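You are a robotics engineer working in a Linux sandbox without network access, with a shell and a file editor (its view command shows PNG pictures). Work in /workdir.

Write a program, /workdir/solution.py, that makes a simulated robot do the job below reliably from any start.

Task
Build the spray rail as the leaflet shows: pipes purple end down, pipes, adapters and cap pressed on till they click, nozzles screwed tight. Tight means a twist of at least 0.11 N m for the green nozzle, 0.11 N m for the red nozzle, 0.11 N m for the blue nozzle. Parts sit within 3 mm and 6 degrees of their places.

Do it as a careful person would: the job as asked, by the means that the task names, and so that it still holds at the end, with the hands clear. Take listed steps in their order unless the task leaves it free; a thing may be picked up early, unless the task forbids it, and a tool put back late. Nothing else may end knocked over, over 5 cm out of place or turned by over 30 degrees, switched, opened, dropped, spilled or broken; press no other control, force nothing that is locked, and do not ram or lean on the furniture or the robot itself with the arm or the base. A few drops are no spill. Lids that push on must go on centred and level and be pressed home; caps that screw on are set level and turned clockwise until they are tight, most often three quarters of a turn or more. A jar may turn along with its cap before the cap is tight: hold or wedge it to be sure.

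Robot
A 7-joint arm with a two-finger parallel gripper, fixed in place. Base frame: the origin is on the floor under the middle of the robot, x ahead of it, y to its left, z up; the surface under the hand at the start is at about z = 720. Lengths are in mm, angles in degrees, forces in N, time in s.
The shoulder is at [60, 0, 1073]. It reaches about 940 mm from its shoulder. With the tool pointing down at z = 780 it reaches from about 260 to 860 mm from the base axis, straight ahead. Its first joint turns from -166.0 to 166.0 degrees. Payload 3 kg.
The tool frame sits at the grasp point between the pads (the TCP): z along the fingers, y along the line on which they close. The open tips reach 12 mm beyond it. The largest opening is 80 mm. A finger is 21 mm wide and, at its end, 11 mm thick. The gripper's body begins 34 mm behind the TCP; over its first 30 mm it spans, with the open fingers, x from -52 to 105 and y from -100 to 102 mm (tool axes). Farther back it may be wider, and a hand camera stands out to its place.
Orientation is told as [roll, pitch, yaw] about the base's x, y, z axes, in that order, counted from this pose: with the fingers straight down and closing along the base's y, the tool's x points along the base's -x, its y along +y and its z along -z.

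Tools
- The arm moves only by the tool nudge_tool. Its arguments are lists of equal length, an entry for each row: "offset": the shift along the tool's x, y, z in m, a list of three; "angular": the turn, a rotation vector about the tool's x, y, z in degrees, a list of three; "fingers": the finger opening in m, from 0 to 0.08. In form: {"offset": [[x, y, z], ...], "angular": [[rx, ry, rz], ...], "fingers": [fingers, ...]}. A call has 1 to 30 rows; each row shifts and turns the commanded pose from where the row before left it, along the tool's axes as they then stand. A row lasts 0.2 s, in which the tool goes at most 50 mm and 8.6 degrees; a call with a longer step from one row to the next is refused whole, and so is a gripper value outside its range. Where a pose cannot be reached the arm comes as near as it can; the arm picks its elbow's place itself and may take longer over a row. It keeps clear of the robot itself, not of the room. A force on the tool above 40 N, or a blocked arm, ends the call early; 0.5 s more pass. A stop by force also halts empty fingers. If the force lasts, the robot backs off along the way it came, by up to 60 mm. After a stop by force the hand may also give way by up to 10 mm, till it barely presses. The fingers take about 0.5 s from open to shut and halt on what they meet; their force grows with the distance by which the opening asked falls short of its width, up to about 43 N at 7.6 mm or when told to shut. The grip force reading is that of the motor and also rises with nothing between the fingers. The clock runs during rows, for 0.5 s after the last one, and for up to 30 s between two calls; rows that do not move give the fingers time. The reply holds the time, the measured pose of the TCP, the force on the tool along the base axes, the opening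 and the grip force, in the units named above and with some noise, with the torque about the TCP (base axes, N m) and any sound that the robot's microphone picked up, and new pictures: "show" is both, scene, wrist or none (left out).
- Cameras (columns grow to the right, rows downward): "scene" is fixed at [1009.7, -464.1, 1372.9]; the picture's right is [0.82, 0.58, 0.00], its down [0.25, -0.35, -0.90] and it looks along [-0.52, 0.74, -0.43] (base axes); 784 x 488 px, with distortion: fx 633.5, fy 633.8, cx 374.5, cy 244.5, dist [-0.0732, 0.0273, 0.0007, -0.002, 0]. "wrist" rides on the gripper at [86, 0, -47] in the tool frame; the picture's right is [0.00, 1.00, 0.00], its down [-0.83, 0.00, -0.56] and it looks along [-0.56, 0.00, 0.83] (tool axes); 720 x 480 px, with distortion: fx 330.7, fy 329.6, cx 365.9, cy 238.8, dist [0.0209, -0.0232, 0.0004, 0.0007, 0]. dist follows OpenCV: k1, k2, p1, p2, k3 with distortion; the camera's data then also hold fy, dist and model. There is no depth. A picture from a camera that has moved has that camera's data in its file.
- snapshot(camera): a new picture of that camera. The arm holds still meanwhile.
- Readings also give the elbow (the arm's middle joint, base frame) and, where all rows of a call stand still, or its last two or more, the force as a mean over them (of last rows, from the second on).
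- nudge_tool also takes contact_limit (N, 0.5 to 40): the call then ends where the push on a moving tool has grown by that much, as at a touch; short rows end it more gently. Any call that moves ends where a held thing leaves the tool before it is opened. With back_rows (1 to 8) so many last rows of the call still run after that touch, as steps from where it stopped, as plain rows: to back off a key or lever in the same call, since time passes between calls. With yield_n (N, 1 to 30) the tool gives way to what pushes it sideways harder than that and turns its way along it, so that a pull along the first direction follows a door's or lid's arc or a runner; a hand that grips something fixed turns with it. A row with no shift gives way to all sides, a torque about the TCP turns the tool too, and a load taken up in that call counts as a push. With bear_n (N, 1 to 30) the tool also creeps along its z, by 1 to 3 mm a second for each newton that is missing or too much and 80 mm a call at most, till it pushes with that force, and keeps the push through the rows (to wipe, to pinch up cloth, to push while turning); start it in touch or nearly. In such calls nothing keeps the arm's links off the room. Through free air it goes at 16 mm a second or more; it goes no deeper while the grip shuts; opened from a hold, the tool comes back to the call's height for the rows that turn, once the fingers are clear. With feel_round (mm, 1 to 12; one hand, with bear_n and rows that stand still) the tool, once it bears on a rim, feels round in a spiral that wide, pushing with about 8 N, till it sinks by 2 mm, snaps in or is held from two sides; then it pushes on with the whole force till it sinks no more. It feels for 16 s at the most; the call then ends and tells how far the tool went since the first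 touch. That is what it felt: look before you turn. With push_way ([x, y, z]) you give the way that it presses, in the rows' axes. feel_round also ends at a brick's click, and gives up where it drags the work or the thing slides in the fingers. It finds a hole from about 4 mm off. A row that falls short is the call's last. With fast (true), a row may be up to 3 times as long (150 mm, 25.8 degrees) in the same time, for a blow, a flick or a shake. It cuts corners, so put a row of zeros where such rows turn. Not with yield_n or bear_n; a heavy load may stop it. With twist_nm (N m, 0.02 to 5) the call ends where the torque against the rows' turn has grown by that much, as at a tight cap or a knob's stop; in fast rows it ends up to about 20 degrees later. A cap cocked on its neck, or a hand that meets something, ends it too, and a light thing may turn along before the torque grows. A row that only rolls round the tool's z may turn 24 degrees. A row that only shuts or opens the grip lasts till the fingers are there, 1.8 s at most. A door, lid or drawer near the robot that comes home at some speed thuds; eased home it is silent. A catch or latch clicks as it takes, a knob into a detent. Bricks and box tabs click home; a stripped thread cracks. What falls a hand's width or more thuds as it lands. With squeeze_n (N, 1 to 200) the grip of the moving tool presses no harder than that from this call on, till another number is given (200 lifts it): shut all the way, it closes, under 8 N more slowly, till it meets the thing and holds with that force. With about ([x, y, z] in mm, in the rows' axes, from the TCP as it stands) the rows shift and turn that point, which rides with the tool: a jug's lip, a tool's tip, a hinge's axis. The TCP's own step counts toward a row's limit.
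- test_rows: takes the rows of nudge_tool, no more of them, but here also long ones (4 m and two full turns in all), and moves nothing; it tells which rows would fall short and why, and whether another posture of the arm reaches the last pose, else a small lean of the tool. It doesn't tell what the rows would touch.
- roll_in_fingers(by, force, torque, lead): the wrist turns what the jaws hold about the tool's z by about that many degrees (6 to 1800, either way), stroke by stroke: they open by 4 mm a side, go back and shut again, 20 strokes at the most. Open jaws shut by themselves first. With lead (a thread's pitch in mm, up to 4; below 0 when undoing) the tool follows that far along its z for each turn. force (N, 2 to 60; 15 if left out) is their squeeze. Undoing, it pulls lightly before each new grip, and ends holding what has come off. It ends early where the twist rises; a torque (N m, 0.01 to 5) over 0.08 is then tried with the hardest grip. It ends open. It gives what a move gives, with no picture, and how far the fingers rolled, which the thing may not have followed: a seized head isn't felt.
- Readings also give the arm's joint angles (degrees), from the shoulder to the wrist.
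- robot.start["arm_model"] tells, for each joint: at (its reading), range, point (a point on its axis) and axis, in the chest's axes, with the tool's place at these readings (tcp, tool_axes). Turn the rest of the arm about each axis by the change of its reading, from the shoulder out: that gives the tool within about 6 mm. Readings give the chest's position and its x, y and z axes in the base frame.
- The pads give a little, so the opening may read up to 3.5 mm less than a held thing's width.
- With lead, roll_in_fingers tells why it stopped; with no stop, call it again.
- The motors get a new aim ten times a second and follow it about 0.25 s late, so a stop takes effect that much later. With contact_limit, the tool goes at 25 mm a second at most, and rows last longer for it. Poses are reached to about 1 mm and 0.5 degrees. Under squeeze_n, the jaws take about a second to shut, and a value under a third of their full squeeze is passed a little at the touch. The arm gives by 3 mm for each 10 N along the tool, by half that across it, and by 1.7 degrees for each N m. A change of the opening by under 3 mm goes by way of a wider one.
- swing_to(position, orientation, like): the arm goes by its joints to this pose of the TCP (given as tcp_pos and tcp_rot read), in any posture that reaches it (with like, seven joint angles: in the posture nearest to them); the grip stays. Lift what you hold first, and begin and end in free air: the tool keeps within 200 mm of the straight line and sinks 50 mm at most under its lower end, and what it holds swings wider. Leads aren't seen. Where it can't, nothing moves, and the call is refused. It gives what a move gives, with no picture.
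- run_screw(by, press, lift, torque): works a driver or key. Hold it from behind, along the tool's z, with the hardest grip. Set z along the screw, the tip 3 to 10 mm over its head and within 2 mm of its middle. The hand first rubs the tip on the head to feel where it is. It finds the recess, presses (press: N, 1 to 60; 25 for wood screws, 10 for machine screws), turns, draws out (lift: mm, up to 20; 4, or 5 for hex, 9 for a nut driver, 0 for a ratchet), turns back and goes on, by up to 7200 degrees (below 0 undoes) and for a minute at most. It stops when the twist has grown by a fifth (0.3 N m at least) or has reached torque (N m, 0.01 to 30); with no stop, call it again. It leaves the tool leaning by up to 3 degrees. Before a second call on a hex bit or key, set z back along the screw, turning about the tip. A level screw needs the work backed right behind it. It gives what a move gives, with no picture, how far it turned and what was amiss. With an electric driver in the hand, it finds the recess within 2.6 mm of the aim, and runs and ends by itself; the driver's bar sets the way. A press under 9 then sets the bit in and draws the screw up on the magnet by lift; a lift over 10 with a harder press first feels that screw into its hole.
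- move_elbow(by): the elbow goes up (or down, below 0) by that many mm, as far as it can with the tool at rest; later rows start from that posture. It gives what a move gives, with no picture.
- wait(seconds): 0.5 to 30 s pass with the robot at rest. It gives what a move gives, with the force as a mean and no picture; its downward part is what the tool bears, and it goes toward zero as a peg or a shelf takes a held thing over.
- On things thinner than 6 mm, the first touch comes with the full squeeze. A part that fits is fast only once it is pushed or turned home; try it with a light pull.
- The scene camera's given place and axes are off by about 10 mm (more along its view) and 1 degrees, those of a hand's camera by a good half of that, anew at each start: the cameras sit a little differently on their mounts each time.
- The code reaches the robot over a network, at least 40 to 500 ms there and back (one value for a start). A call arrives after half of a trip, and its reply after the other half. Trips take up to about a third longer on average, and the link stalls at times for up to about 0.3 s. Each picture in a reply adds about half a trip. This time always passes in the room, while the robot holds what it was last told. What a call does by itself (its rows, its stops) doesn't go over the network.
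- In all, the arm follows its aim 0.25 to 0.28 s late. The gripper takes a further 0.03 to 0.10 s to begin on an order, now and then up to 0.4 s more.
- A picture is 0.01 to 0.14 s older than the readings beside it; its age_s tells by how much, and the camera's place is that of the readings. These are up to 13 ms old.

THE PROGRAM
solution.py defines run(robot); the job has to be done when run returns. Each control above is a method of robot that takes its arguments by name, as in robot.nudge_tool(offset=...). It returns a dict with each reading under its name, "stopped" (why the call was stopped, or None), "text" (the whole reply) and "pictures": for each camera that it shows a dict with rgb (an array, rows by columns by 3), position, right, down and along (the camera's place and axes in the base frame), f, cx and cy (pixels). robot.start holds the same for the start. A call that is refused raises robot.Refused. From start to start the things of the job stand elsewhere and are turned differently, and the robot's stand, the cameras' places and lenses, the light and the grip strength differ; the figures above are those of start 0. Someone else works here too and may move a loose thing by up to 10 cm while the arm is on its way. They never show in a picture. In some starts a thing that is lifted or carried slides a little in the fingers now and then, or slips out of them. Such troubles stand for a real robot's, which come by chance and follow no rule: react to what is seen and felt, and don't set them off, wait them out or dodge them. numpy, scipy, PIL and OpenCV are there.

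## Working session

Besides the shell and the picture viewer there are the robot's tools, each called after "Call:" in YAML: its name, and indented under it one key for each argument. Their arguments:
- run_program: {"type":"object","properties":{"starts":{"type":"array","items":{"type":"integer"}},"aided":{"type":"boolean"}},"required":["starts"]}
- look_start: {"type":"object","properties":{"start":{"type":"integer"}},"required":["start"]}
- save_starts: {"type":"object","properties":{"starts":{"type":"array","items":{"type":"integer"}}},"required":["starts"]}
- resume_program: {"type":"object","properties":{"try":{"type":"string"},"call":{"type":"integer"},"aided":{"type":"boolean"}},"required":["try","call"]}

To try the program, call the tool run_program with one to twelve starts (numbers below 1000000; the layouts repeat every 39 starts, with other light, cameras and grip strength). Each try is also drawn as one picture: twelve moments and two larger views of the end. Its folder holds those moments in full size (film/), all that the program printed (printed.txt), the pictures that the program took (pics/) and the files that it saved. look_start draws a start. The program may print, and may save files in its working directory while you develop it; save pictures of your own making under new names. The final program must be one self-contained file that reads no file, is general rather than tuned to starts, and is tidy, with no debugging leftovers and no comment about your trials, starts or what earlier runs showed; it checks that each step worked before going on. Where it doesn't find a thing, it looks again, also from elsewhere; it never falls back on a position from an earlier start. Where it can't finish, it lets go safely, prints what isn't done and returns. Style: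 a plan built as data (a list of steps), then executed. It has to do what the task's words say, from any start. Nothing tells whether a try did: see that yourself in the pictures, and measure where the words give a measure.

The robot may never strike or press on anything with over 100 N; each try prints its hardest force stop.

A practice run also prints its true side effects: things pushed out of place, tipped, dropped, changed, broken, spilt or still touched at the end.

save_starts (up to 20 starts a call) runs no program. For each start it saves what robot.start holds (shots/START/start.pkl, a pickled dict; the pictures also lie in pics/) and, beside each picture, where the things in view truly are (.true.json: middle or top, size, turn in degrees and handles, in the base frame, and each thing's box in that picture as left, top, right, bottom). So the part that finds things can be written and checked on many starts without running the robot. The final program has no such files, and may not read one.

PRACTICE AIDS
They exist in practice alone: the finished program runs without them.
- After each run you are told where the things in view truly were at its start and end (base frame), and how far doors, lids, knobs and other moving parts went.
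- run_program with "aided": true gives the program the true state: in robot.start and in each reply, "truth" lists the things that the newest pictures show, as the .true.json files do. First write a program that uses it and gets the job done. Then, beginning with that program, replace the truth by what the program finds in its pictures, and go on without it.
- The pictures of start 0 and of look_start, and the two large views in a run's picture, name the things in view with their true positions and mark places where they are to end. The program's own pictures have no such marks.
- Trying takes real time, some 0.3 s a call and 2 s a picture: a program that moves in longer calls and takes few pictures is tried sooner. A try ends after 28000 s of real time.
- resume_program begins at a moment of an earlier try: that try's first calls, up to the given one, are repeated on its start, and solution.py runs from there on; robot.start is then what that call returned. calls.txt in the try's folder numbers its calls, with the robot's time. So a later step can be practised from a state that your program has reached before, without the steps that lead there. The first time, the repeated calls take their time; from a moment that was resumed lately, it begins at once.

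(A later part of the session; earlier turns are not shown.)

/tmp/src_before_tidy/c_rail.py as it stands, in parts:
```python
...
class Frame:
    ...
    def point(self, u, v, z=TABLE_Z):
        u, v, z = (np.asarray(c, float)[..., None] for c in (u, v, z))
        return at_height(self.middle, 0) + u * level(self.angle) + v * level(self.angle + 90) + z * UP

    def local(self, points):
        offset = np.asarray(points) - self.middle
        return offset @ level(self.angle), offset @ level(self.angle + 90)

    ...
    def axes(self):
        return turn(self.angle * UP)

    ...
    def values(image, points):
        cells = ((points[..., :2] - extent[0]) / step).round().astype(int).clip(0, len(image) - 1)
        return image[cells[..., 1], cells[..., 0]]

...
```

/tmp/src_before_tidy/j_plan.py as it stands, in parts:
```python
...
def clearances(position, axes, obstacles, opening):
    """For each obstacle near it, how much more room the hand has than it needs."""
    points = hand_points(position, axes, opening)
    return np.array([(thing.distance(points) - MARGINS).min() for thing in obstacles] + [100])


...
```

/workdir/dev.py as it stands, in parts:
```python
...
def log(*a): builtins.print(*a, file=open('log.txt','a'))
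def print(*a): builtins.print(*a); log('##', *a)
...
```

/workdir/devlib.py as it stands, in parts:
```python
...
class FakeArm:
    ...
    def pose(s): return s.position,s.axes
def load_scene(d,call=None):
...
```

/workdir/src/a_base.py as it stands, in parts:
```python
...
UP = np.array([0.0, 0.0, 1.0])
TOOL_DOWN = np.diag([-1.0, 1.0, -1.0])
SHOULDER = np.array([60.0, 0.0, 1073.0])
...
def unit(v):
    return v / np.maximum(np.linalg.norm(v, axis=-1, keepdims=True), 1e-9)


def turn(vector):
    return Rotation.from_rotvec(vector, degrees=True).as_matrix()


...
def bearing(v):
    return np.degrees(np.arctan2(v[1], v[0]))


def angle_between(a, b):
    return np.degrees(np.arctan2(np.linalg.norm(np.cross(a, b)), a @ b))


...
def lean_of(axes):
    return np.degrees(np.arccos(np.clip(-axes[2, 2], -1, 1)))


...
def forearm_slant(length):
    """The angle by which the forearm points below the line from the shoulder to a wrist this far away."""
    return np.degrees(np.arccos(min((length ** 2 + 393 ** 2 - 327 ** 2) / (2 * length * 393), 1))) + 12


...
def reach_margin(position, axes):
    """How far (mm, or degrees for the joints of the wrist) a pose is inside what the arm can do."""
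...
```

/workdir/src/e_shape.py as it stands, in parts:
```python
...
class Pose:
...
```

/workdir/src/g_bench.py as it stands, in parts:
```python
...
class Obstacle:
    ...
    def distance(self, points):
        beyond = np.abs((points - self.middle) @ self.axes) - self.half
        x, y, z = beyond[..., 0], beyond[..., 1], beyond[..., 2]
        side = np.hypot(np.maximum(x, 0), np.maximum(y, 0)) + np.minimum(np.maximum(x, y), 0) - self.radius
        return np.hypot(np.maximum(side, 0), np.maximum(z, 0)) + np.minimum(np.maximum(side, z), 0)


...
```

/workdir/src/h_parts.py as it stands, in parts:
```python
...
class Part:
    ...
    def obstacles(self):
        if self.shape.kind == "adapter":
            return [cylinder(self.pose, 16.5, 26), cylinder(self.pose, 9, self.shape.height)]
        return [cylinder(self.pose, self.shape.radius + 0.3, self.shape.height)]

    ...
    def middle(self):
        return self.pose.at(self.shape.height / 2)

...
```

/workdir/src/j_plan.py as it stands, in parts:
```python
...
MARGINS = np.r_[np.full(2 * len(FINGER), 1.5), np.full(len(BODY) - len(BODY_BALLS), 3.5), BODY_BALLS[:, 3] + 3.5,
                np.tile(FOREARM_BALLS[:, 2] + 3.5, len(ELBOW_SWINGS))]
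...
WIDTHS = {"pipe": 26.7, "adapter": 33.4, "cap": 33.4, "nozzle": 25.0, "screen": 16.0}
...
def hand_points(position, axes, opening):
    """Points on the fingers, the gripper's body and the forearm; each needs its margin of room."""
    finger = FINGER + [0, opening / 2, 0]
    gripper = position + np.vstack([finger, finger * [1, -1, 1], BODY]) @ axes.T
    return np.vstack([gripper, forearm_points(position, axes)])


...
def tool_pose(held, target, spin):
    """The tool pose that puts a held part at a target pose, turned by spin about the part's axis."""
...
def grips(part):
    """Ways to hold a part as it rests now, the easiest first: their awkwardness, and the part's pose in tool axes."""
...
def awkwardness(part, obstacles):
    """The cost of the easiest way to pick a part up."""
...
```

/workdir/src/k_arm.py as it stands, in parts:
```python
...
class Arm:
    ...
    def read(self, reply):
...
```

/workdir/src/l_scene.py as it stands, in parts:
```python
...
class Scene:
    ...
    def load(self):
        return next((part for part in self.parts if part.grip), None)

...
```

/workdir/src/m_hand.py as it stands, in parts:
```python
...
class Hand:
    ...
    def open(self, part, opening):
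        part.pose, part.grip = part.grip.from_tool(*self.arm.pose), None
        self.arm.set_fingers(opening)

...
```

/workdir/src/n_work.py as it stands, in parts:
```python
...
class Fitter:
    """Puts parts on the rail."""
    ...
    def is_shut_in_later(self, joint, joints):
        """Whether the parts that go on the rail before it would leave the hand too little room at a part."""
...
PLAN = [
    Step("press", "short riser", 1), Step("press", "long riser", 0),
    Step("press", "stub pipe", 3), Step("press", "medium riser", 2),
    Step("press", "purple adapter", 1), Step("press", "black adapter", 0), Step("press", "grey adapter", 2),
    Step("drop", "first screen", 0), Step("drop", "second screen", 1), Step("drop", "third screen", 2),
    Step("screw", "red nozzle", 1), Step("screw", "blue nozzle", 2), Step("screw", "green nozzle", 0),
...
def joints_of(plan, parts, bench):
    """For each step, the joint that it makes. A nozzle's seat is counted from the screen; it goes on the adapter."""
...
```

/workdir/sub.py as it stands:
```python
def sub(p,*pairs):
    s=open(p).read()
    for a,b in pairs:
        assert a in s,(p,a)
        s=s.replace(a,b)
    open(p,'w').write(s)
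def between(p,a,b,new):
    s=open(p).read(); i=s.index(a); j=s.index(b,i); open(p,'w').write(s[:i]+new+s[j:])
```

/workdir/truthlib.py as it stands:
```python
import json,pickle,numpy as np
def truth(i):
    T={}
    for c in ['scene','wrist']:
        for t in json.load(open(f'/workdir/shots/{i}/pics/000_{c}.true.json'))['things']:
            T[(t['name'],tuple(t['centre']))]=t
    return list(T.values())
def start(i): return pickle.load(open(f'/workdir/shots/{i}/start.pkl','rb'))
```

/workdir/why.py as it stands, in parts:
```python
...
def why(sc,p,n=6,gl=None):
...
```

```bash
cd /workdir; cat devlib.py; cat why.py; ./sl 032_start45 | grep -n "first screen" | head -20
```

```text
import glob,pickle,time,sys,os
for _f in sorted(glob.glob('/workdir/src/*.py')): exec(compile(open(_f).read(),_f,'exec'))
from truthlib import truth as truth0, start as start0
def loadview(f):
    d=pickle.load(open(f,'rb')); p=d['pic']; p['rgb']=cv2.imdecode(p['rgb'],1)
    v=View(p,(np.array(d['tcp_pos'],float),Rotation.from_euler('xyz',d['tcp_rot'],degrees=True).as_matrix()@TOOL_DOWN),d['finger_gap']); v.truth=d['truth']; return v
def loadviews(d,n=None): return [loadview(f) for f in sorted(glob.glob(d+'/v[0-9]*.pkl'))[:n]]
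def mount(d,n=11):
    f=d+'/mount.npy'
    if not os.path.exists(f): np.save(f,Matches(loadviews(d,n)).mount_error())
    return np.load(f)
def calibrated(d,n=11): 
    e=mount(d); vs=loadviews(d,n); cast=np.median([v.cast for v in vs[:11]],0); return [v.correct(e,cast) for v in vs]
def grid(ims,n):
    ims=list(ims)
    while len(ims)%n: ims.append(ims[0]*0)
    return np.vstack([np.hstack(ims[i:i+n]) for i in range(0,len(ims),n)])
def save(im,name='m'): cv2.imwrite(f'/workdir/v/{name}.png',np.ascontiguousarray(im[...,::-1]))
SETS=[f'/workdir/runs/013_start{i}' for i in (0,1,2,4,6,13,19,24)]
np.set_printoptions(suppress=True,linewidth=200,precision=2)
def lv(f):
    d=pickle.load(open(f,'rb'))
    return View(d['pictures']['wrist'],(np.array(d['tcp_pos'],float),Rotation.from_euler('xyz',d['tcp_rot'],degrees=True).as_matrix()@TOOL_DOWN),d['finger_gap'])
def overlay(v,shape,pose,size=300,half=None,dots=True):
    c=v.project(pose.at(shape.height/2)[None])[0]
    ax,eye=pose.facing(v.position); P,T=shape.outline(eye); px=v.project(pose.foot+P@ax.T)
    if half is None: half=np.abs(px-c).max()*1.35+4 if len(px) else 50
    k=size/(2*half); M=np.array([[k,0,size/2-k*c[0]],[0,k,size/2-k*c[1]]])
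    im=cv2.warpAffine(v.rgb,M,(size,size),flags=cv2.INTER_CUBIC)
    if dots:
        for q in px@M[:,:2].T+M[:,2]: cv2.circle(im,tuple((q*8).round().astype(int)),9,(0,255,255),-1,cv2.LINE_AA,3)
    return im
def shape_of(n):
    if 'screen' in n: return SCREEN
    if 'cap' in n: return CAP
    if 'adapter' in n: return adapter(n.split()[0])
    if 'nozzle' in n: return nozzle(n.split()[0])
    return pipe(dict(long=125,medium=100,short=75,stub=52)[n.split()[0]])
def bench_of(d,vs): return Bench(vs,Frame(*pickle.load(open(d+'/rail.pk','rb'))),np.load(d+'/pts.npy'))
def draw_obs(v,obs,im=None):
    im=v.rgb.copy() if im is None else im
    for o in obs:
        h=np.array(o.half)+[o.radius,o.radius,0]
        if h.max()>1000: continue
        for a in range(3):
            b,c=[i for i in range(3) if i!=a]
            for sb in(-1,1):
                for sc in(-1,1):
                    P=np.zeros((150,3)); P[:,a]=np.linspace(-h[a],h[a],150); P[:,b]=sb*h[b]; P[:,c]=sc*h[c]
                    P=o.middle+P@o.axes.T; P=P[P[:,2]>=719.9]
                    for q in v.project(P) if len(P) else []: 
                        if abs(q).max()<2000: cv2.circle(im,tuple(q.round().astype(int)),0,(255,0,0))
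    return im
def all_parts():
    ch=adapter('charcoal')
    return [Part(n,ch if p=='charcoal' else shape_of(n),p) for n,p in [('long riser','purple'),('medium riser','purple'),('short riser','purple'),('stub pipe','purple'),('purple adapter','purple'),('black adapter','charcoal'),('grey adapter','charcoal'),('red nozzle','red'),('green nozzle','green'),('blue nozzle','blue')]+[('yellow screen','yellow')]*3+[('flush cap','white')]]

def runview(d,n):
    f=f'{d}/v{n:03d}.pkl'; D=pickle.load(open(f,'rb')); v=loadview(f)
    if D.get('cal'): v.correct(*D['cal'])
    v.state=D['state']; v.who=D['who']; return v

class FakeArm:
    def __init__(s): s.opening=80; s.position=np.array([475.,246,1034]); s.axes=TOOL_DOWN.copy()
    def can_reach(s,*a): return True
    def untangle(s): pass
    @property
    def pose(s): return s.position,s.axes
def load_scene(d,call=None):
    d='/workdir/runs/'+d
    if call is None: call=min(int(f.split('_')[-1][:-3]) for f in glob.glob(d+'/state_*.pk'))
    S=pickle.load(open(f'{d}/state_{call}.pk','rb')); B=pickle.load(open(f'{d}/bench.pk','rb'))
    parts=kit(); sc=Scene(FakeArm(),list(parts.values())); sc.calibration=S['cal']
    b=sc.bench=Bench.__new__(Bench)
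    for k,v in B.items(): setattr(b,k,[Obstacle(*o) for o in v] if isinstance(v,list) else v)
    b.rail=Frame(*B['rail'])
    for o in b.manifold+b.obstacles: o.firm=o.radius in (17,19)
    for p in sc.parts:
        pose,p.fitted,p.lightness=S['parts'][p.name]; p.pose=pose and Pose(*pose)
    return sc,parts
def views_where(word,dirs):
    for d in dirs:
        for f in sorted(glob.glob(f'/workdir/runs/{d}/v[0-9]*.pkl')):
            D=pickle.load(open(f,'rb'))
            if word in D.get('who',''):
                v=runview('/workdir/runs/'+d,int(f[-7:-4])); v.tag=d+f[-9:-4]; yield v
from devlib import *
def oname(sc,o):
    b=sc.bench
    for k in ('flats','walls','manifold'):
        for i,x in enumerate(getattr(b,k)):
            if np.allclose(o.middle,x.middle) and np.allclose(o.half,x.half): return k+str(i)
    return ('table' if o.half[0]>1500 else 'obs')+str(np.round(b.rail.local(o.middle)))
def why(sc,p,n=6,gl=None):
    obs=sc.obstacles(p); res=[]; w=WIDTHS[p.shape.kind]+9
    for c,g in gl or grips(p):
        for spin in range(0,360,10):
            pos,ax=tool_pose(g,p.pose,spin)
            r=min(reach_margin(pos,ax),reach_margin(pos+130*UP,ax))
            if r>-25 and abs(ax[2,1])<.45 and lean_of(ax)<70:
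                cl=clearances(pos,ax,obs,w); k=cl.argmin(); pts=hand_points(pos,ax,w); i=(obs[k].distance(pts)-MARGINS).argmin()
                res.append((min(cl.min(),r),cl.min(),r,c,lean_of(ax),heading_and_lean(pos,ax)[0],angle_between(g.axis,-UP)*np.sign(g.axis[0]),g.foot.round(),oname(sc,obs[k]),((pts[i]-pos)@ax).round()))
    print(p.name,np.round(sc.bench.rail.local(p.pose.foot)),'axis',p.pose.axis,'cols: min clear reach cost lean heading slant')
    for r in sorted(res,key=lambda r:-r[0])[:n]: print('  ',np.round(r[1:7]),*r[7:])
if __name__=='__main__':
    sc,parts=load_scene('027_start6',0); why(sc,parts['purple adapter'])
    sc,parts=load_scene('027_start9',145); p=parts['stub pipe']; a=level(49+90); p.pose=Pose(np.array([43,842,733.4])-26*a,a); why(sc,p)
    sc,parts=load_scene('027_start13',0); p=parts['short riser']
    for n in ('grey adapter','stub pipe','long riser'): parts[n].pose=None
    why(sc,p)
    sc,parts=load_scene('027_start5',264); p=parts['black adapter']
    print([l for l in open('runs/027_start5/log.txt') if l.startswith('c26')][:4])
10:   PLAN first screen cpu 14.5 None
14:   PLAN first screen cpu 1.8 cost 12.3 grip [-2.6, 0.0, 29.9] slant 5 easing 0 pick h50 lean 5 open 32 place h70 lean 5 open 32
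15:## first screen: the fingers shut to 0 mm
16:   PLAN first screen cpu 2.1 cost 12.2 grip [-2.6, 0.0, 29.9] slant 5 easing 0 pick h50 lean 5 open 32 place h70 lean 5 open 32
18:     > first screen 0.50 [291.2, 337.2, 733.0] tilt 0 light -0.44
20:## first screen: something has been moved
63:== STEP first screen call 355 real 19:44:51
64:   PLAN first screen cpu 3.4 cost 14.9 grip [0.0, 0.0, 30.0] slant 0 easing 0 pick h100 lean 0 open 32 place h160 lean 0 open 32
65:   GRIP first screen [0.1, -0.0, 29.6] [-0.3, 0.0, -100.0] TRUE [291.0, 338.0, 733.0] tilt 0 err [-0.7, 0.1, 0.0]
66:   HELD first screen [-1.2, -0.0, 29.6] [-0.3, 0.0, -100.0] scr 0.45 scr 0.39 scr 0.42 scr 0.47 TRUE [211.0, 658.0, 979.0] tilt 2 err [-1.7, 0.1, 0.4]
68:   ABOVE first screen 1.1 scr 0.62 TRUE [212.0, 658.0, 916.0] tilt 0 err [-0.1, -0.3, -0.4]
```

```bash
cd /workdir; grep -A15 -m1 "SEARCH" runs/032_start45/log.txt | cut -c1-150; ./sl 032_start45 | sed -n 68,80p;  ./sl 032_start40 | grep -B6 -A6 "##" | cut -c1-180 | head -70; grep -A15 -m1 "SEARCH" runs/032_start40/log.txt | grep screen
```

```text
   SEARCH cpu 37 missing []
       short riser 0.52 [348.9, 631.9, 757.5] tilt 0 light -0.71
       medium riser 0.52 [109.6, 628.4, 770.0] tilt 0 light -0.59
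       red nozzle 0.51 [315.9, 401.9, 731.7] tilt 0 light -1.09
       stub pipe 0.50 [56.2, 613.4, 746.0] tilt 0 light -0.62
       first screen 0.49 [413.4, 609.2, 733.0] tilt 0 light -0.80
       green nozzle 0.49 [196.7, 403.3, 731.7] tilt 0 light -1.18
       second screen 0.48 [291.6, 337.6, 733.0] tilt 0 light -0.72
       blue nozzle 0.47 [491.4, 504.8, 731.7] tilt 0 light -1.03
       long riser 0.47 [109.6, 765.2, 792.5] tilt 0 light -0.56
       flush cap 0.47 [425.6, 386.8, 733.4] tilt 0 light -0.15
       black adapter 0.44 [234.5, 274.0, 741.0] tilt 0 light -1.34
       purple adapter 0.43 [176.9, 837.7, 741.0] tilt 0 light -0.74
       third screen 0.42 [422.7, 533.3, 733.0] tilt 0 light -0.91
       grey adapter 0.38 [174.8, 466.5, 741.0] tilt 0 light -0.78
   BENCH [307.8, 562.3, 793.0] -45.1 [[-556.0, 588.0], [-292.0, 432.0]] [[212.4, 657.9], [276.0, 594.2], [339.6, 530.5], [403.1, 466.8]] [-7.07 -4.02 
   ABOVE first screen 1.1 scr 0.62 TRUE [212.0, 658.0, 916.0] tilt 0 err [-0.1, -0.3, -0.4]
== STEP second screen call 383 real 19:45:40
   PLAN second screen cpu 0.9 cost 8.4 grip [0.0, 0.0, 30.0] slant 0 easing 0 pick h100 lean 0 open 32 place h180 lean 0 open 32
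   SEARCH cpu 2 missing []
     > second screen 0.52 [348.5, 660.7, 733.0] tilt 0 light -0.70
   CHECK False cap 0.50 noz 0.51 noz 0.53 noz 0.29 scr 0.00
## second screen: something has been moved
   PLAN second screen cpu 16.3 None
   PLAN second screen cpu 18.3 None
   SEARCH cpu 1 missing []
     > second screen 0.50 [348.6, 660.3, 733.0] tilt 0 light -0.74
## second screen: the hand has no room for it
   PLAN second screen cpu 12.3 None
   GRIP grey adapter [-0.4, -0.0, 19.9] [0.2, -0.0, -100.0] TRUE [613.0, 71.0, 741.0] tilt 0 err [-1.2, 0.0, -0.0]
   HELD grey adapter [-1.4, -0.0, 19.9] [0.2, 0.0, -100.0] ada 0.24 ada 0.23 ada 0.24 ada 0.24 TRUE [444.0, 496.0, 939.0] tilt 1 err [0.4, 0.3, -0.7]
   MATE [445.0, 495.1, 859.8] moved [0.0, 0.2] pip 0.61
   ABOVE grey adapter -0.5 ada 0.37 TRUE [445.0, 495.0, 881.0] tilt 0 err [0.0, 0.1, -0.2]
== STEP first screen call 252 real 19:38:08
   PLAN first screen cpu 1.4 cost 8.2 grip [0.0, 0.0, 30.0] slant 0 easing 0 pick h70 lean 0 open 32 place h110 lean 0 open 32
## first screen: the fingers shut to 0 mm
   PLAN first screen cpu 1.3 cost 8.2 grip [0.0, 0.0, 30.0] slant 0 easing 0 pick h70 lean 0 open 32 place h110 lean 0 open 32
   SEARCH cpu 1 missing []
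     > first screen 0.48 [608.9, 468.2, 733.0] tilt 0 light -0.31
   CHECK False cap 0.44 noz 0.49 noz 0.48 scr 0.00
## first screen: something has been moved
   PLAN first screen cpu 4.4 cost 20.5 grip [-2.6, 0.0, 29.9] slant 5 easing 0 pick h50 lean 5 open 32 place h110 lean 5 open 32
   GRIP first screen [-2.7, 0.0, 29.7] [8.7, -0.0, -99.6] TRUE [609.0, 468.0, 733.0] tilt 0 err [0.2, 0.3, 0.0]
   HELD first screen [-3.0, 0.0, 29.6] [8.7, -0.0, -99.6] scr 0.38 scr 0.37 scr 0.40 scr 0.45 TRUE [318.0, 622.0, 981.0] tilt 1 err [-0.4, 0.8, -0.4]
   MATE [318.0, 622.1, 902.6] moved [0.5, -0.3] ada 0.42
   ABOVE first screen 1.5 scr 0.65 TRUE [318.0, 623.0, 916.0] tilt 0 err [-0.0, -0.9, -0.4]
== STEP second screen call 307 real 19:39:45
   PLAN second screen cpu 2.0 cost 13.0 grip [-2.6, 0.0, 29.9] slant 5 easing 0 pick h50 lean 5 open 32 place h100 lean 5 open 32
   SEARCH cpu 1 missing []
     > second screen 0.57 [455.0, 228.5, 733.0] tilt 0 light -0.87
   CHECK False noz 0.50 scr 0.00 scr 0.50
## second screen: something has been moved
   PLAN second screen cpu 1.3 cost 7.9 grip [0.0, 0.0, 30.0] slant 0 easing 0 pick h60 lean 0 open 32 place h100 lean 0 open 32
   GRIP second screen [0.0, -0.0, 30.2] [0.2, -0.0, -100.0] TRUE [455.0, 228.0, 733.0] tilt 0 err [-0.4, 0.4, 0.0]
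   HELD second screen [-0.2, -0.0, 30.2] [0.2, -0.0, -100.0] scr 0.39 scr 0.39 scr 0.44 scr 0.50 TRUE [383.0, 559.0, 929.0] tilt 1 err [-0.6, 0.2, -0.1]
   MATE [381.2, 558.4, 852.6] moved [-0.3, -0.1] ada 0.46
   ABOVE second screen 0.8 scr 0.49 TRUE [381.0, 558.0, 866.0] tilt 0 err [0.2, 0.4, -0.4]
== STEP third screen call 351 real 19:40:58
--
== STEP flush cap call 723 real 19:55:48
   PLAN flush cap cpu 1.1 cost 8.2 grip [0.0, 0.0, 20.0] slant 0 easing 0 pick h90 lean 0 open 49 place h110 lean 0 open 49
   GRIP flush cap [-0.0, 0.0, 19.8] [0.0, -0.0, -100.0] TRUE [355.0, 293.0, 733.0] tilt 0 err [-0.7, 0.7, 0.4]
   HELD flush cap [-0.7, 0.0, 19.8] [0.0, -0.0, -100.0] cap 0.16 cap 0.14 cap 0.15 cap 0.17 TRUE [509.0, 431.0, 883.0] tilt 0 err [-0.2, 0.6, 0.3]
   MATE [508.7, 431.5, 811.5] moved [0.1, -0.5] pip 0.61
   ABOVE flush cap -1.4 cap 0.47 TRUE [509.0, 431.0, 824.0] tilt 0 err [-0.3, 0.5, 0.9]
## The spray rail is built.
       first screen 0.51 [430.3, 171.6, 733.0] tilt 0 light -0.78
       second screen 0.47 [608.6, 468.2, 733.0] tilt 0 light -0.59
       third screen 0.41 [523.6, 485.9, 733.0] tilt 0 light -1.10
```

```bash
cd /workdir; python - <<'EOF'
from sub import sub
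s=open('why.py').read()
s=s[:s.index("if __name__")].replace("def why(","def clearances(position, axes, obstacles, opening):\n    points = hand_points(position, axes, opening)\n    return np.array([(thing.distance(points) - MARGINS).min() for thing in obstacles] + [100])\ndef why(")
open('why.py','w').write(s)
EOF
ls runs/032_start45/state_* runs/032_start44/state_*; cat > t.py <<'EOF'
from why import *
sc,parts=load_scene('032_start45',383); p=parts['second screen']; p.pose=Pose(np.array([348.6,660.3,720]),UP); why(sc,p,10)
L=sc.bench.walls[3]; print('leaflet',sc.bench.rail.local(L.middle),L.half, [round(float(L.distance(sc.bench.rail.point(-40,v,730)))) for v in (100,120,140,160)])
sc,parts=load_scene('032_start45',147); p=parts['second screen']; p.pose=Pose(np.array([348.6,660.3,720]),UP); why(sc,p,4); print(awkwardness(p,sc.obstacles(p)))
EOF
python t.py
```

```text
runs/032_start44/state_0.pk
runs/032_start44/state_126.pk
runs/032_start44/state_157.pk
runs/032_start44/state_185.pk
runs/032_start44/state_213.pk
runs/032_start44/state_246.pk
runs/032_start44/state_276.pk
runs/032_start44/state_306.pk
runs/032_start44/state_335.pk
runs/032_start44/state_361.pk
runs/032_start45/state_0.pk
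runs/032_start45/state_147.pk
runs/032_start45/state_175.pk
runs/032_start45/state_205.pk
runs/032_start45/state_237.pk
runs/032_start45/state_264.pk
runs/032_start45/state_294.pk
runs/032_start45/state_326.pk
runs/032_start45/state_355.pk
runs/032_start45/state_383.pk
second screen [-41.  98.] axis [0. 0. 1.] cols: min clear reach cost lean heading slant
   [-2. 15. 17. 15. 60. 15.] [-9.  0. 32.] obs[-46.  -1.] [109.  13. -61.]
   [-3. 19. 27. 15. 60. 15.] [-12.  -0.  31.] obs[-135.   -0.] [  95.   77. -210.]
   [-3.  0. 30. 20. 60. 20.] [-15.  -0.  30.] walls3 [ -0. -54. -84.]
   [-3. 11. 27. 15. 60. 15.] [-5.  0. 33.] walls3 [-55. -16. -45.]
   [-4. 15.  7. 15. 60. 15.] [-8.  0. 29.] obs[-135.   -0.] [  95.   77. -210.]
   [-4. -0. 20. 20. 60. 20.] [-14.  -0.  27.] walls3 [ -0. -54. -84.]
   [-4. 11. 17. 15. 60. 15.] [-4.  0. 30.] walls3 [-55. -16. -45.]
   [-5. 47. 24. 10. 20. 10.] [-10.  -0.  32.] walls3 [-27. 102. -34.]
   [-5.  3. 20. 20. 40. 20.] [-11.   0.  31.] walls3 [ -0.  56. -78.]
   [-5. 19. 17. 15. 60. 15.] [-12.  -0.  28.] obs[-135.   -0.] [  95.   77. -210.]
leaflet (np.float64(-2.5514359981477766), np.float64(236.9422740473517)) (np.float64(220.54821897330368), 60, 200) [38, 20, 2, -15]
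second screen [-41.  98.] axis [0. 0. 1.] cols: min clear reach cost lean heading slant
   [10. 39. 24. 10. 50. 10.] [-10.  -0.  32.] walls3 [-55. -16. -45.]
   [ 9. 52. 12.  5. 60.  5.] [-3.  0. 33.] manifold2 [ 86.  13. -49.]
   [ 9. 41. 24. 10. 40. 10.] [-10.  -0.  32.] walls3 [-55.  16. -45.]
   [ 9. 55. 22.  5. 60.  5.] [-7. -0. 33.] manifold2 [ 86.  13. -49.]
5.9792023021015
```

```bash
cd /workdir; cat > zone.py <<'EOF'
from devlib import *
def best_clear(sc,p,obs):
    w=WIDTHS[p.shape.kind]+9; best=-99
    obs=[o for o in obs if o.distance(p.pose.foot+130*UP)<330]
    for c,g in grips(p):
        poses=[tool_pose(g,p.pose,s) for s in range(0,360,10)]
        poses=[(q,a) for q,a in poses if lean_of(a)<=70 and min(reach_margin(q,a),reach_margin(q+130*UP,a))>=0]
        if not poses: continue
        P=np.array([hand_points(q,a,w) for q,a in poses])
        sp=np.array([(o.distance(P)-MARGINS).min(1)+3*o.firm for o in obs]).min(0)
        best=max(best,sp.max())
        if best>=0: break
    return best
d,name=sys.argv[1],sys.argv[2]
sc,parts=load_scene(d,0); joints=joints_of(PLAN,parts,sc.bench); p=parts[name]
for q in parts.values(): q.pose=None
for j in joints:
    if j.part is p: break
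    j.part.pose,j.part.fitted=j.seat,True
obs=sc.obstacles(p); rail=sc.bench.rail
print(d,name,'rail',rail.middle.round(),'leaflet',np.round(rail.local(sc.bench.walls[3].middle)))
us=range(-240,241,30); print('   ',' '.join('%4d'%u for u in us))
for v in (140,120,100,80,56,-56):
    row=[]
    for u in us:
        p.pose=Pose(rail.point(u,v),UP)
        if min(o.distance(rail.point(u,v,730)) for o in sc.bench.obstacles if o.top>725)<p.shape.radius+2: row.append('   #'); continue
        b=best_clear(sc,p,obs); row.append('   .' if b>=0 else '%4d'%b)
    print('%3d'%v,' '.join(row),flush=True)
EOF
(python zone.py 032_start45 "second screen" > /tmp/z1.txt; python zone.py 032_start45 "green nozzle" > /tmp/z3.txt ) & (python zone.py 032_start47 "second screen" > /tmp/z2.txt; python zone.py 032_start39 "red nozzle" > /tmp/z4.txt) & sleep 5; grep -B12 -A12 "^## red nozzle" runs/032_start49/log.txt | cut -c1-230; grep -B8 -A8 "^## medium" runs/032_start49/log.txt | cut -c1-230
```

```text
== STEP red nozzle call 374 real 19:42:25
   PLAN red nozzle cpu 3.5 cost 19.4 grip [1.5, 0.0, 17.4] slant 5 easing 0 pick h130 lean 5 open 41 place h100 lean 5 open 41
c379 t585.2 move_freely<go_over<take [651.1, 392.2, 847.3] [0.0, -5.3, 130.1] F [-0.7, -0.5, -0.4] Mz -0.01 gap 32.4 J [18, 46, 18, 86, -10, 50, -93] 
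c380 t586.3 picture<look<check [650.9, 392.3, 847.4] [0.0, -5.3, 130.0] F [-0.1, -0.6, 0.6] Mz 0.0 gap 32.4 J [18, 46, 18, 87, -10, 50, -93] 
   snap 57
   CHECK True noz 0.46 noz 0.44
c382 t588.5 move_freely<take<fetch [652.1, 389.2, 791.6] [0.1, -4.9, 130.0] F [-0.1, -0.8, 0.3] Mz -0.01 gap 40.6 J [19, 51, 16, 85, -11, 46, -92] 
c383 t589.6 picture<look<check [651.6, 390.0, 791.3] [0.2, -4.8, 130.0] F [1.1, -0.3, -0.5] Mz 0.05 gap 40.6 J [19, 51, 16, 85, -11, 46, -92] 
   snap 58
   CHECK True noz 0.48
c385 t592.3 move_freely<settle<close_in [651.0, 391.2, 760.0] [0.0, -5.3, 130.0] F [0.1, 0.1, -1.0] Mz -0.03 gap 40.6 J [20, 55, 16, 84, -12, 44, -92] 
c386 t594.5 move_freely<settle<close_in [653.7, 389.6, 738.2] [-0.3, -4.9, 130.0] F [1.8, -1.4, 0.3] Mz -0.02 gap 40.6 J [20, 58, 16, 82, -12, 42, -92] ["stopped in row 6: the force on the tool changed by as much as was asked; the
## red nozzle: the arm was stopped on its way (stopped in row 6: the force on the tool changed by as much as was asked; the commanded pose now lies on the row's line, as far along as the tool got)
c387 t595.6 set_fingers<free_hand<recover [653.5, 390.1, 738.4] [-0.4, -5.1, 129.9] F [0.7, -1.9, 0.9] Mz -0.05 gap 52.7 J [20, 58, 16, 82, -12, 42, -92] 
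c388 t597.2 free_hand<recover<persist [653.3, 390.1, 778.9] [-0.3, -4.9, 129.9] F [0.5, 0.3, 0.4] Mz 0.02 gap 52.7 J [19, 53, 16, 85, -12, 45, -92] 
   PLAN red nozzle cpu 4.7 cost 23.9 grip [1.9, 0.0, 21.9] slant 5 easing 0 pick h110 lean 5 open 41 place h100 lean 5 open 41
c401 t604.5 move_freely<go_over<take [652.3, 392.3, 829.7] [-0.3, -4.9, 130.0] F [0.0, 0.0, -0.1] Mz 0.03 gap 52.7 J [18, 48, 18, 86, -11, 49, -92] 
c402 t606.0 move_freely<go_over<take [652.4, 389.7, 852.2] [0.1, -4.9, 109.9] F [0.4, 0.0, -0.8] Mz 0.01 gap 52.7 J [20, 44, 15, 89, -7, 48, -74] 
c403 t607.1 picture<look<check [652.4, 389.7, 852.0] [0.1, -4.9, 110.0] F [-0.8, 0.1, -0.2] Mz -0.02 gap 52.7 J [20, 44, 15, 89, -7, 48, -74] 
   snap 59
   CHECK True noz 0.47 noz 0.47
c405 t609.9 move_freely<take<fetch [652.4, 390.0, 795.8] [0.2, -4.9, 110.0] F [-0.1, -0.5, -0.5] Mz 0.01 gap 42.2 J [21, 50, 14, 87, -8, 44, -74] 
c406 t611.0 picture<look<check [652.4, 390.0, 795.8] [0.2, -4.9, 110.0] F [-0.2, 0.5, 0.4] Mz 0.02 gap 45.0 J [21, 50, 14, 87, -8, 44, -74] 
   snap 60
   CHECK True noz 0.46 noz 0.39
c138 t235.6 picture<look<check [387.0, 835.4, 864.3] [0.2, 50.1, -120.0] F [-0.3, 0.7, -0.6] Mz -0.02 gap 43.1 J [58, 74, 16, 49, -62, 14, -128] 
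   snap 25
   CHECK True pip 0.44
c140 t238.6 move_freely<settle<close_in [387.2, 834.8, 831.6] [0.2, 50.1, -120.0] F [0.8, 0.6, 0.2] Mz -0.01 gap 43.1 J [59, 79, 15, 44, -62, 13, -129] 
c141 t240.4 move_freely<settle<close_in [386.9, 834.7, 808.9] [-0.3, 49.8, -120.2] F [-0.1, -0.1, -0.8] Mz 0.01 gap 43.1 J [60, 84, 16, 38, -60, 13, -132] ['the wrist leant on something, up to 13 N']
c142 t241.5 set_fingers<shut_on<close_in [386.9, 834.6, 808.6] [-0.4, 49.9, -120.1] F [0.7, -1.0, 2.5] Mz -0.03 gap 25.2 J [60, 84, 16, 38, -60, 13, -132] ['the wrist leant on something, up to 6 N']
   GRIP medium riser [-67.1, 0.0, 57.9] [76.5, -0.0, -64.4] TRUE [388.0, 835.0, 770.0] tilt 0 err [-0.7, 0.6, 0.0]
c143 t243.3 lift<restage<fetch [389.5, 834.6, 833.7] [-0.3, 49.8, -120.1] F [0.4, 0.3, -0.5] Mz 0.01 gap 25.2 J [59, 79, 16, 44, -61, 13, -131] ['the wrist leant on something, up to 7 N', 'heard: pop']
## medium riser: it did not come up freely
c144 t245.2 lift<free_hand<recover [388.8, 833.6, 859.6] [-0.3, 49.8, -120.2] F [0.0, -0.4, -0.1] Mz 0.03 gap 25.2 J [58, 74, 16, 49, -62, 13, -129] 
c146 t247.8 move_freely<go_over<go_to [388.4, 833.7, 936.3] [-0.3, 49.7, -120.2] F [-0.2, 0.1, 0.2] Mz 0.03 gap 25.2 J [56, 64, 19, 57, -60, 16, -132] 
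c147 t254.6 move_freely<go_over<go_to [662.5, 342.5, 934.4] [6.4, 27.8, 118.1] F [-0.6, -0.6, -0.5] Mz -0.02 gap 25.2 J [35, 40, 2, 80, -29, 74, -68] 
c148 t258.1 move_freely<go_over<go_to [647.1, 125.7, 932.2] [-0.2, 49.9, 60.2] F [0.5, 0.8, -1.0] Mz -0.02 gap 25.1 J [30, 44, -11, 78, -23, 99, -36] 
c149 t259.7 move_freely<go_to<hover [646.0, 122.9, 850.8] [0.4, 49.8, 60.1] F [-0.6, 0.1, -0.4] Mz 0.01 gap 25.1 J [29, 50, -10, 78, -22, 92, -33] 
c150 t260.8 picture<look<hover [646.3, 122.9, 850.2] [0.4, 49.7, 60.1] F [0.2, 0.2, -0.7] Mz -0.01 gap 25.1 J [29, 50, -10, 78, -22, 92, -33] 
   snap 26
   HELD medium riser [-70.4, 0.0, 66.0] [73.5, 0.0, -67.8] pip 0.10 pip 0.10 pip 0.21 pip 0.20 TRUE [645.0, 121.0, 809.0] tilt 2 err [-0.2, -0.3, -5.2]
```

```bash
cd /workdir; grep -l "leant on" runs/0[2-3]*/log.txt; grep -h "leant on" runs/02[5-9]*/log.txt runs/03*/log.txt | cut -c1-220 | head -30; echo; grep -c "heard: pop" runs/03*/log.txt; ./sl 032_start49 | head -24; cat /tmp/z*.txt
```

```text
runs/020_start2/log.txt
runs/032_start49/log.txt
c141 t240.4 move_freely<settle<close_in [386.9, 834.7, 808.9] [-0.3, 49.8, -120.2] F [-0.1, -0.1, -0.8] Mz 0.01 gap 43.1 J [60, 84, 16, 38, -60, 13, -132] ['the wrist leant on something, up to 13 N']
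c142 t241.5 set_fingers<shut_on<close_in [386.9, 834.6, 808.6] [-0.4, 49.9, -120.1] F [0.7, -1.0, 2.5] Mz -0.03 gap 25.2 J [60, 84, 16, 38, -60, 13, -132] ['the wrist leant on something, up to 6 N']
c143 t243.3 lift<restage<fetch [389.5, 834.6, 833.7] [-0.3, 49.8, -120.1] F [0.4, 0.3, -0.5] Mz 0.01 gap 25.2 J [59, 79, 16, 44, -61, 13, -131] ['the wrist leant on something, up to 7 N', 'heard: pop']

runs/030_start19/log.txt:0
runs/031_start13/log.txt:0
runs/031_start19/log.txt:0
runs/031_start23/log.txt:0
runs/031_start24/log.txt:0
runs/031_start25/log.txt:0
runs/031_start26/log.txt:0
runs/031_start27/log.txt:0
runs/031_start41/log.txt:0
runs/032_start39/log.txt:0
runs/032_start40/log.txt:0
runs/032_start42/log.txt:0
runs/032_start43/log.txt:2
runs/032_start44/log.txt:0
runs/032_start45/log.txt:0
runs/032_start46/log.txt:0
runs/032_start47/log.txt:1
runs/032_start48/log.txt:0
runs/032_start49/log.txt:1
   SEARCH cpu 34 missing []
   BENCH [519.4, 562.3, 793.0] -45.0 [[-560.0, 584.0], [-292.0, 428.0]] [[424.0, 657.7], [487.6, 594.1], [551.3, 530.5], [614.9, 466.8]] [ 4.77 -1.36  5.8  -0.02  0.18 -0.86]
== STEP short riser call 33 real 19:32:11
   PLAN short riser cpu 0.3 cost 4.0 grip [0.0, 0.0, 64.0] slant 0 easing 0 pick h130 lean 0 open 43 place h100 lean 0 open 43
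   GRIP short riser [0.6, 0.0, 64.4] [0.2, -0.0, -100.0] TRUE [143.0, 591.0, 757.0] tilt 0 err [0.1, -0.3, 0.5]
   HELD short riser [-0.3, 0.0, 64.4] [0.2, -0.0, -100.0] pip 0.33 pip 0.30 pip 0.32 pip 0.27 TRUE [486.0, 595.0, 874.0] tilt 0 err [0.5, 0.5, -0.1]
   MATE [487.8, 594.1, 778.0] moved [0.2, 0.0] soc 0.37
   ABOVE short riser -0.6 pip 0.60 TRUE [488.0, 594.0, 816.0] tilt 0 err [-0.2, 0.1, -0.5]
== STEP long riser call 64 real 19:33:02
   PLAN long riser cpu 1.2 cost 17.2 grip [29.5, 0.0, 110.1] slant 15 easing 0 pick h70 lean 15 open 43 place h110 lean 15 open 43
   GRIP long riser [29.3, -0.0, 110.0] [-25.5, 0.0, -96.7] TRUE [331.0, 781.0, 792.0] tilt 0 err [-0.8, -0.4, 0.5]
   HELD long riser [29.3, -0.0, 109.9] [-25.5, 0.0, -96.7] pip 0.30 pip 0.33 pip 0.34 pip 0.30 TRUE [425.0, 658.0, 900.0] tilt 1 err [-0.1, -0.9, -0.5]
   MATE [424.1, 657.9, 778.0] moved [0.2, 0.2] soc 0.37
   ABOVE long riser 0.0 pip 0.56 TRUE [424.0, 658.0, 841.0] tilt 0 err [0.1, -0.1, -0.5]
== STEP stub pipe call 98 real 19:33:49
   PLAN stub pipe cpu 1.2 cost 4.7 grip [0.0, 0.0, 41.0] slant 0 easing 0 pick h120 lean 0 open 43 place h90 lean 0 open 43
   GRIP stub pipe [0.2, 0.0, 40.5] [-0.3, 0.0, -100.0] TRUE [225.0, 510.0, 746.0] tilt 0 err [0.2, 0.1, -0.0]
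   HELD stub pipe [-0.4, -0.0, 40.5] [-0.3, -0.0, -100.0] pip 0.30 pip 0.28 pip 0.33 pip 0.32 TRUE [615.0, 467.0, 864.0] tilt 0 err [-0.3, 0.3, -0.0]
   MATE [615.2, 466.9, 778.0] moved [0.3, 0.1] soc 0.38
   ABOVE stub pipe -0.2 pip 0.55 TRUE [615.0, 467.0, 804.0] tilt 0 err [0.2, -0.1, 0.0]
== STEP medium riser call 128 real 19:34:43
   PLAN medium riser cpu 4.7 None
   PLAN medium riser cpu 6.3 cost 99.8 grip [-68.2, 0.0, 57.2] slant 50 easing 0 pick h240 lean 50 open 43 place h60 lean 50 open 43
   GRIP medium riser [-67.1, 0.0, 57.9] [76.5, -0.0, -64.4] TRUE [388.0, 835.0, 770.0] tilt 0 err [-0.7, 0.6, 0.0]
```

```bash
cd /workdir; python - <<'EOF'
import pickle
s=pickle.load(open('shots/0/start.pkl','rb'))
import pprint; pprint.pprint(s['arm_model'],width=200); print([k for k in s])
EOF
grep -h "PLAN" runs/03[12]*/log.txt | grep -o "pick h[-0-9]* lean [0-9]*" | awk '{print $4}' | sort -n | uniq -c | tr '\n' ';'
```

```text
{'at': [30.66, -8.56, 0.07, 134.09, 0.01, 54.47, 30.7],
 'axis': [[0.0, 0.0, 1.0], [-0.5099, 0.8602, 0.0], [-0.128, -0.0759, 0.9889], [-0.5109, 0.8597, -0.0002], [0.6996, 0.4157, -0.5812], [-0.5108, 0.8597, -0.0001], [0.0, -0.0001, -1.0]],
 'point': [[60.0, 0.0, 0.0], [60.0, 0.0, 0.0], [19.5, -24.0, 312.5], [89.7, 17.7, 324.8], [399.5, 201.8, 168.7], [399.5, 201.8, 168.7], [475.2, 246.8, 61.7]],
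 'range': [[-164.0, 164.0], [-99.0, 99.0], [-164.0, 164.0], [6.0, 174.0], [-164.0, 164.0], [-33.0, 179.0], [-209.0, 119.0]],
 'slides': [False, False, False, False, False, False, False],
 'tcp': [475.2, 246.7, -38.3],
 'tool_axes': [[-1.0, -0.0002, 0.0], [-0.0002, 1.0, -0.0001], [0.0, -0.0001, -1.0]]}
['stopped', 'text', 't', 'tcp_pos', 'tcp_rot', 'wrist_force', 'moment', 'finger_gap', 'finger_force', 'joint angles', 'elbow', 'chest position', 'chest axes', 'pictures', 'arm_model']
    218 0;     25 5;     16 10;     16 15;      7 20;      1 25;      4 30;      3 40;      1 50;
```

```bash
cd /workdir; cat > t.py <<'EOF'
from why import *
sc,parts=load_scene('032_start49',128); p=parts['medium riser']
print(awkwardness(p,sc.bench.obstacles), awkwardness(p,sc.obstacles(p)))
L=sc.bench.walls[3]; print('leaflet',np.round(sc.bench.rail.local(L.middle)),L.half, bearing(L.axes[:,0]))
why(sc,p,8)
why(sc,p,8,[g for g in grips(p) if g[0]<30])
joints=joints_of(PLAN,parts,sc.bench)
sc,parts=load_scene('032_start49',0); p=parts['medium riser']; joints=joints_of(PLAN,parts,sc.bench); F=Fitter(sc.arm,sc)
print(F.is_shut_in_later(joints[3],joints))
EOF
python t.py; ./sl 025_start10 | grep -A3 "STEP medium"; cat /tmp/z*.txt
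```

```text
59.033572458516815 59.742741176573276
leaflet [ 23. 251.] (np.float64(227.44480400615214), 60, 200) -43.985627220970954
medium riser [-286.   99.] axis [0. 0. 1.] cols: min clear reach cost lean heading slant
   [ 14.   7.  60.  50.  60. -50.] [71. -0. 65.] obs[-286.  -73.] [109.  13. -49.]
   [ 14.   7.  60.  50. 240.  50.] [-71.   0.  65.] obs[-135.    0.] [ -32.  102. -110.]
   [ 13.   6.  60.  50.  50. -50.] [71. -0. 65.] obs[-286.  -73.] [109.  -0. -49.]
   [ 16.   6.  60.  50. 230.  50.] [-71.   0.  65.] obs[-135.    0.] [ -34.   81. -210.]
   [  7.   5.  50.  50.  60. -50.] [66. -0. 60.] obs[-286.  -73.] [109.  13. -49.]
   [ 14.   5.  50.  50. 240.  50.] [-66.   0.  60.] obs[-135.    0.] [ -32.  102. -110.]
   [  6.   4.  50.  50.  50. -50.] [66. -0. 60.] obs[-286.  -73.] [109.  -0. -49.]
   [ 14.   4.  50.  50. 230.  50.] [-66.   0.  60.] obs[-135.    0.] [ -33.   82. -210.]
medium riser [-286.   99.] axis [0. 0. 1.] cols: min clear reach cost lean heading slant
   [ -3.  -4.  28.  40. 240.  40.] [-57.   0.  68.] obs[-135.    0.] [ -61.   64. -210.]
   [ -3.  -4.  28.  40.  60. -40.] [57.  0. 68.] obs[-135.    0.] [  61.  -64. -210.]
   [ -4.  -4.  28.  40. 260.  40.] [-57.   0.  68.] obs[-135.    0.] [ -88.   -2. -210.]
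   [ -4.  -4.  28.  40.  80. -40.] [57.  0. 68.] obs[-135.    0.] [  88.    2. -210.]
   [ -5.  -3.  28.  40. 250.  40.] [-57.   0.  68.] obs[-135.    0.] [ -82.   33. -210.]
   [ -5.  -3.  28.  40.  70. -40.] [57.  0. 68.] obs[-135.    0.] [  82.  -33. -210.]
   [ 11.  -7.  28.  40.  50. -40.] [57.  0. 68.] obs[-135.    0.] [  38.  -80. -210.]
   [ 11.  -7.  28.  40. 230.  40.] [-57.   0.  68.] obs[-135.    0.] [ -38.   80. -210.]
False
== STEP medium riser call 129 real 14:49:33
   PLAN medium riser cpu 2.1 None
   PLAN medium riser cpu 3.8 cost 106.4 grip [71.0, -0.0, 64.8] slant 50 easing 0 pick h60 lean 50 open 43 place h60 lean 50 open 43
   GRIP medium riser [70.7, 0.0, 64.8] [-76.5, 0.0, -64.4] TRUE [388.0, 835.0, 770.0] tilt 0 err [0.6, -0.9, 0.0]
032_start45 second screen rail [308. 562. 793.] leaflet [ -3. 237.]
    -240 -210 -180 -150 -120  -90  -60  -30    0   30   60   90  120  150  180  210  240
140  -12    #    #    #    #    #    #    #    #    #    #    #    #    #    .    .    .
```

View /workdir/runs/032_start49/film.png

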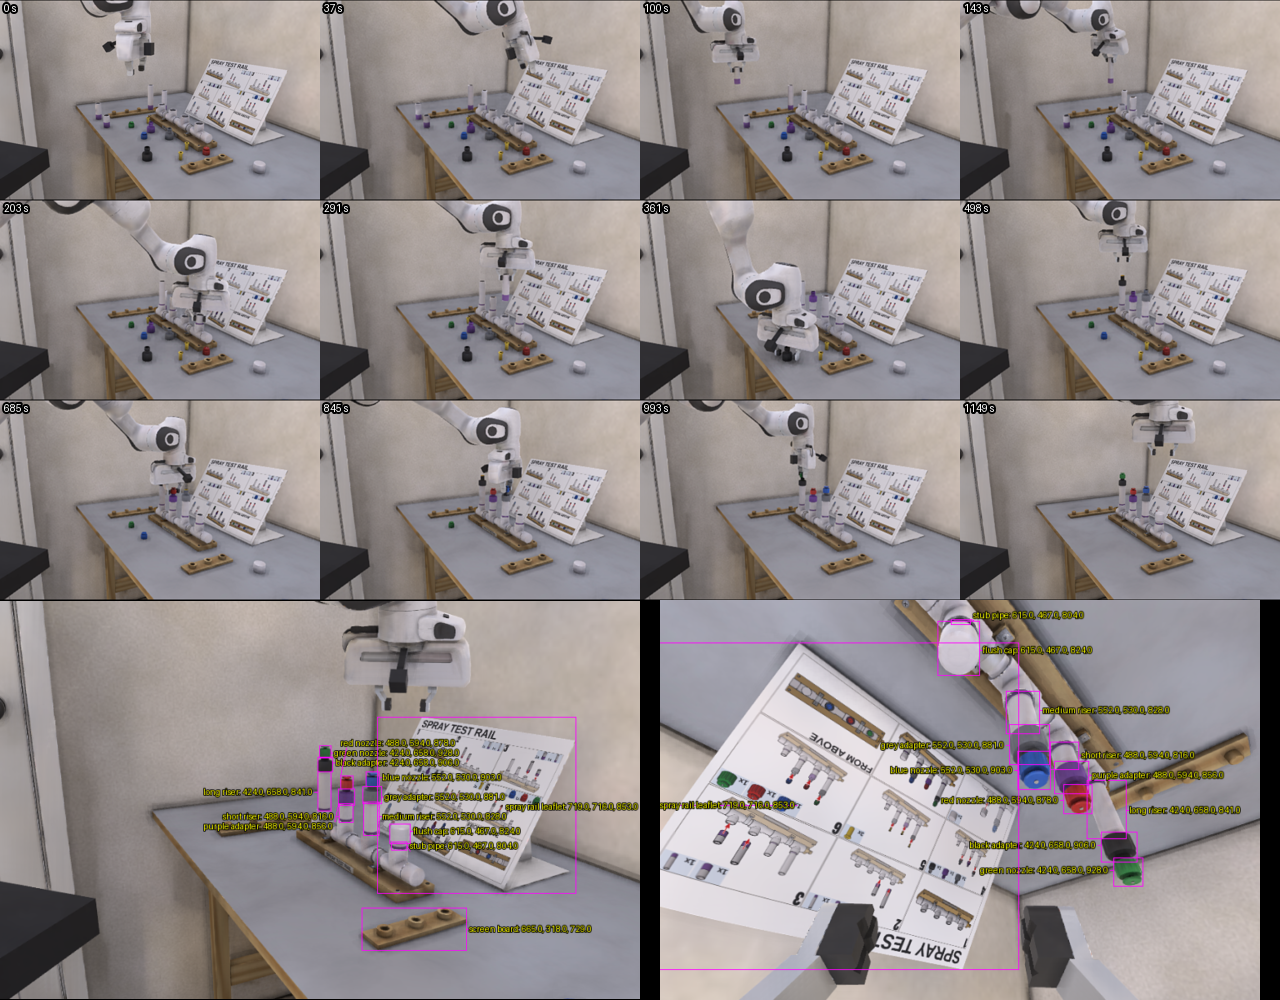

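```bash
cd /workdir; cat > t.py <<'EOF'
from devlib import *
import re
M=pickle.load(open('shots/0/start.pkl','rb'))['arm_model']
def fk(J):
    R=np.eye(3); t=np.zeros(3); out=[]
    for a,ax,pt,q in zip(M['at'],M['axis'],M['point'],J):
        ax=R@np.array(ax); pt=R@np.array(pt)+t; Q=turn((q-a)*ax); out.append((pt+[0,0,1073],ax))
        R=Q@R; t=Q@(t-pt)+pt
    return out
rows=[]
for f in glob.glob('runs/02[5-9]*/log.txt')+glob.glob('runs/03*/log.txt'):
    for l in open(f):
        m=re.match(r'c(\d+) t\S+ (\S+) (\[.*?\]) (\[.*?\]) F .* J (\[.*?\])',l)
        if m and ('shut_on<close_in' in m[2] or 'open<let_go' in m[2]):
            pos=np.array(eval(m[3])); ax=Rotation.from_euler('xyz',eval(m[4]),degrees=True).as_matrix()@TOOL_DOWN; J=eval(m[5])
            along, forearm = ax[:, 2], pos - SHOULDER
            for _ in range(3):
                left = unit(np.cross(forearm, along)); wrist = pos - 210 * along - 88 * np.cross(along, left)
                reach = wrist - SHOULDER; length = np.linalg.norm(reach); bend = np.radians(forearm_slant(length))
                forearm = np.cos(bend) * reach / length - np.sin(bend) * unit(UP - reach * reach[2] / length ** 2)
            F=fk(J); a6=F[5][1]
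            sw=np.degrees(np.arctan2(np.cross(left,a6)@along,left@a6))
            rows.append((angle_between(forearm,along),sw,J[5],lean_of(ax),np.linalg.norm(F[5][0]-wrist),J[2],J[4],f[5:-8],m[1]))
A=np.array([r[:7] for r in rows])
for lo,hi in ((0,15),(15,20),(20,25),(25,30),(30,40),(40,60),(60,180)):
    s=A[(A[:,0]>=lo)&(A[:,0]<hi)]
    if len(s): print(lo,hi,len(s),'swing pct',np.percentile(s[:,1],[0,5,50,95,100]).round(),'wrist err',np.percentile(s[:,4],[50,95,100]).round())
for r in sorted(rows,key=lambda r:-abs(r[1]))[:14]: print(np.round(r[:7]),r[7:])
EOF
python t.py; cat /tmp/z*.txt
```

```text
0 15 243 swing pct [-43. -21.   1.  25. 170.] wrist err [ 16.  43. 179.]
15 20 104 swing pct [-20. -14.  -2.  15.  26.] wrist err [10. 27. 41.]
20 25 105 swing pct [-19. -13.   1.  17. 168.] wrist err [ 10.  29. 175.]
25 30 77 swing pct [-16. -15.  -2.  13.  19.] wrist err [11. 22. 27.]
30 40 226 swing pct [-17. -13.  -5.   9.  14.] wrist err [11. 21. 30.]
40 60 644 swing pct [-169.  -14.   -4.    4.   12.] wrist err [  9.  23. 179.]
60 180 67 swing pct [-12. -10.  -1.   5.   7.] wrist err [ 9. 16. 21.]
[  13.  170.  -16.   20.  179. -162. -154.] ('029_start13', '326')
[  45. -169.    5.   51.  179. -129. -120.] ('029_start13', '160')
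[  23.  168.  -24.   34.  175.   19. -140.] ('029_start19', '134')
[  3. -43.   5.  15.  65.   5. -45.] ('031_start26', '77')
[ 7. 41. -6.  0. 61. 12. 52.] ('029_start20', '230')
[  8. -36.  13.  50.  55.  16. -60.] ('032_start49', '142')
[  4.  33.   7.  10.  55. -12.  38.] ('029_start20', '53')
[ 11.  31.  16.   0.  44. -21.  42.] ('028_start13', '1013')
[ 11.  30.  16.   0.  50. -21.  42.] ('028_start13', '989')
[  7.  29.  10.   0.  46. -13.  38.] ('029_start20', '382')
[ 11.  29.  15.   0.  43. -18.  37.] ('028_start13', '945')
[ 15.  29.  13.  20.  46.  -2. 105.] ('028_start6', '80')
[ 11. -28.  14.   0.  44.  17. -37.] ('027_start12', '227')
[ 12.  27.  16.   0.  44. -18.  37.] ('028_start13', '921')
032_start45 second screen rail [308. 562. 793.] leaflet [ -3. 237.]
    -240 -210 -180 -150 -120  -90  -60  -30    0   30   60   90  120  150  180  210  240
140  -12    #    #    #    #    #    #    #    #    #    #    #    #    #    .    .    .
```

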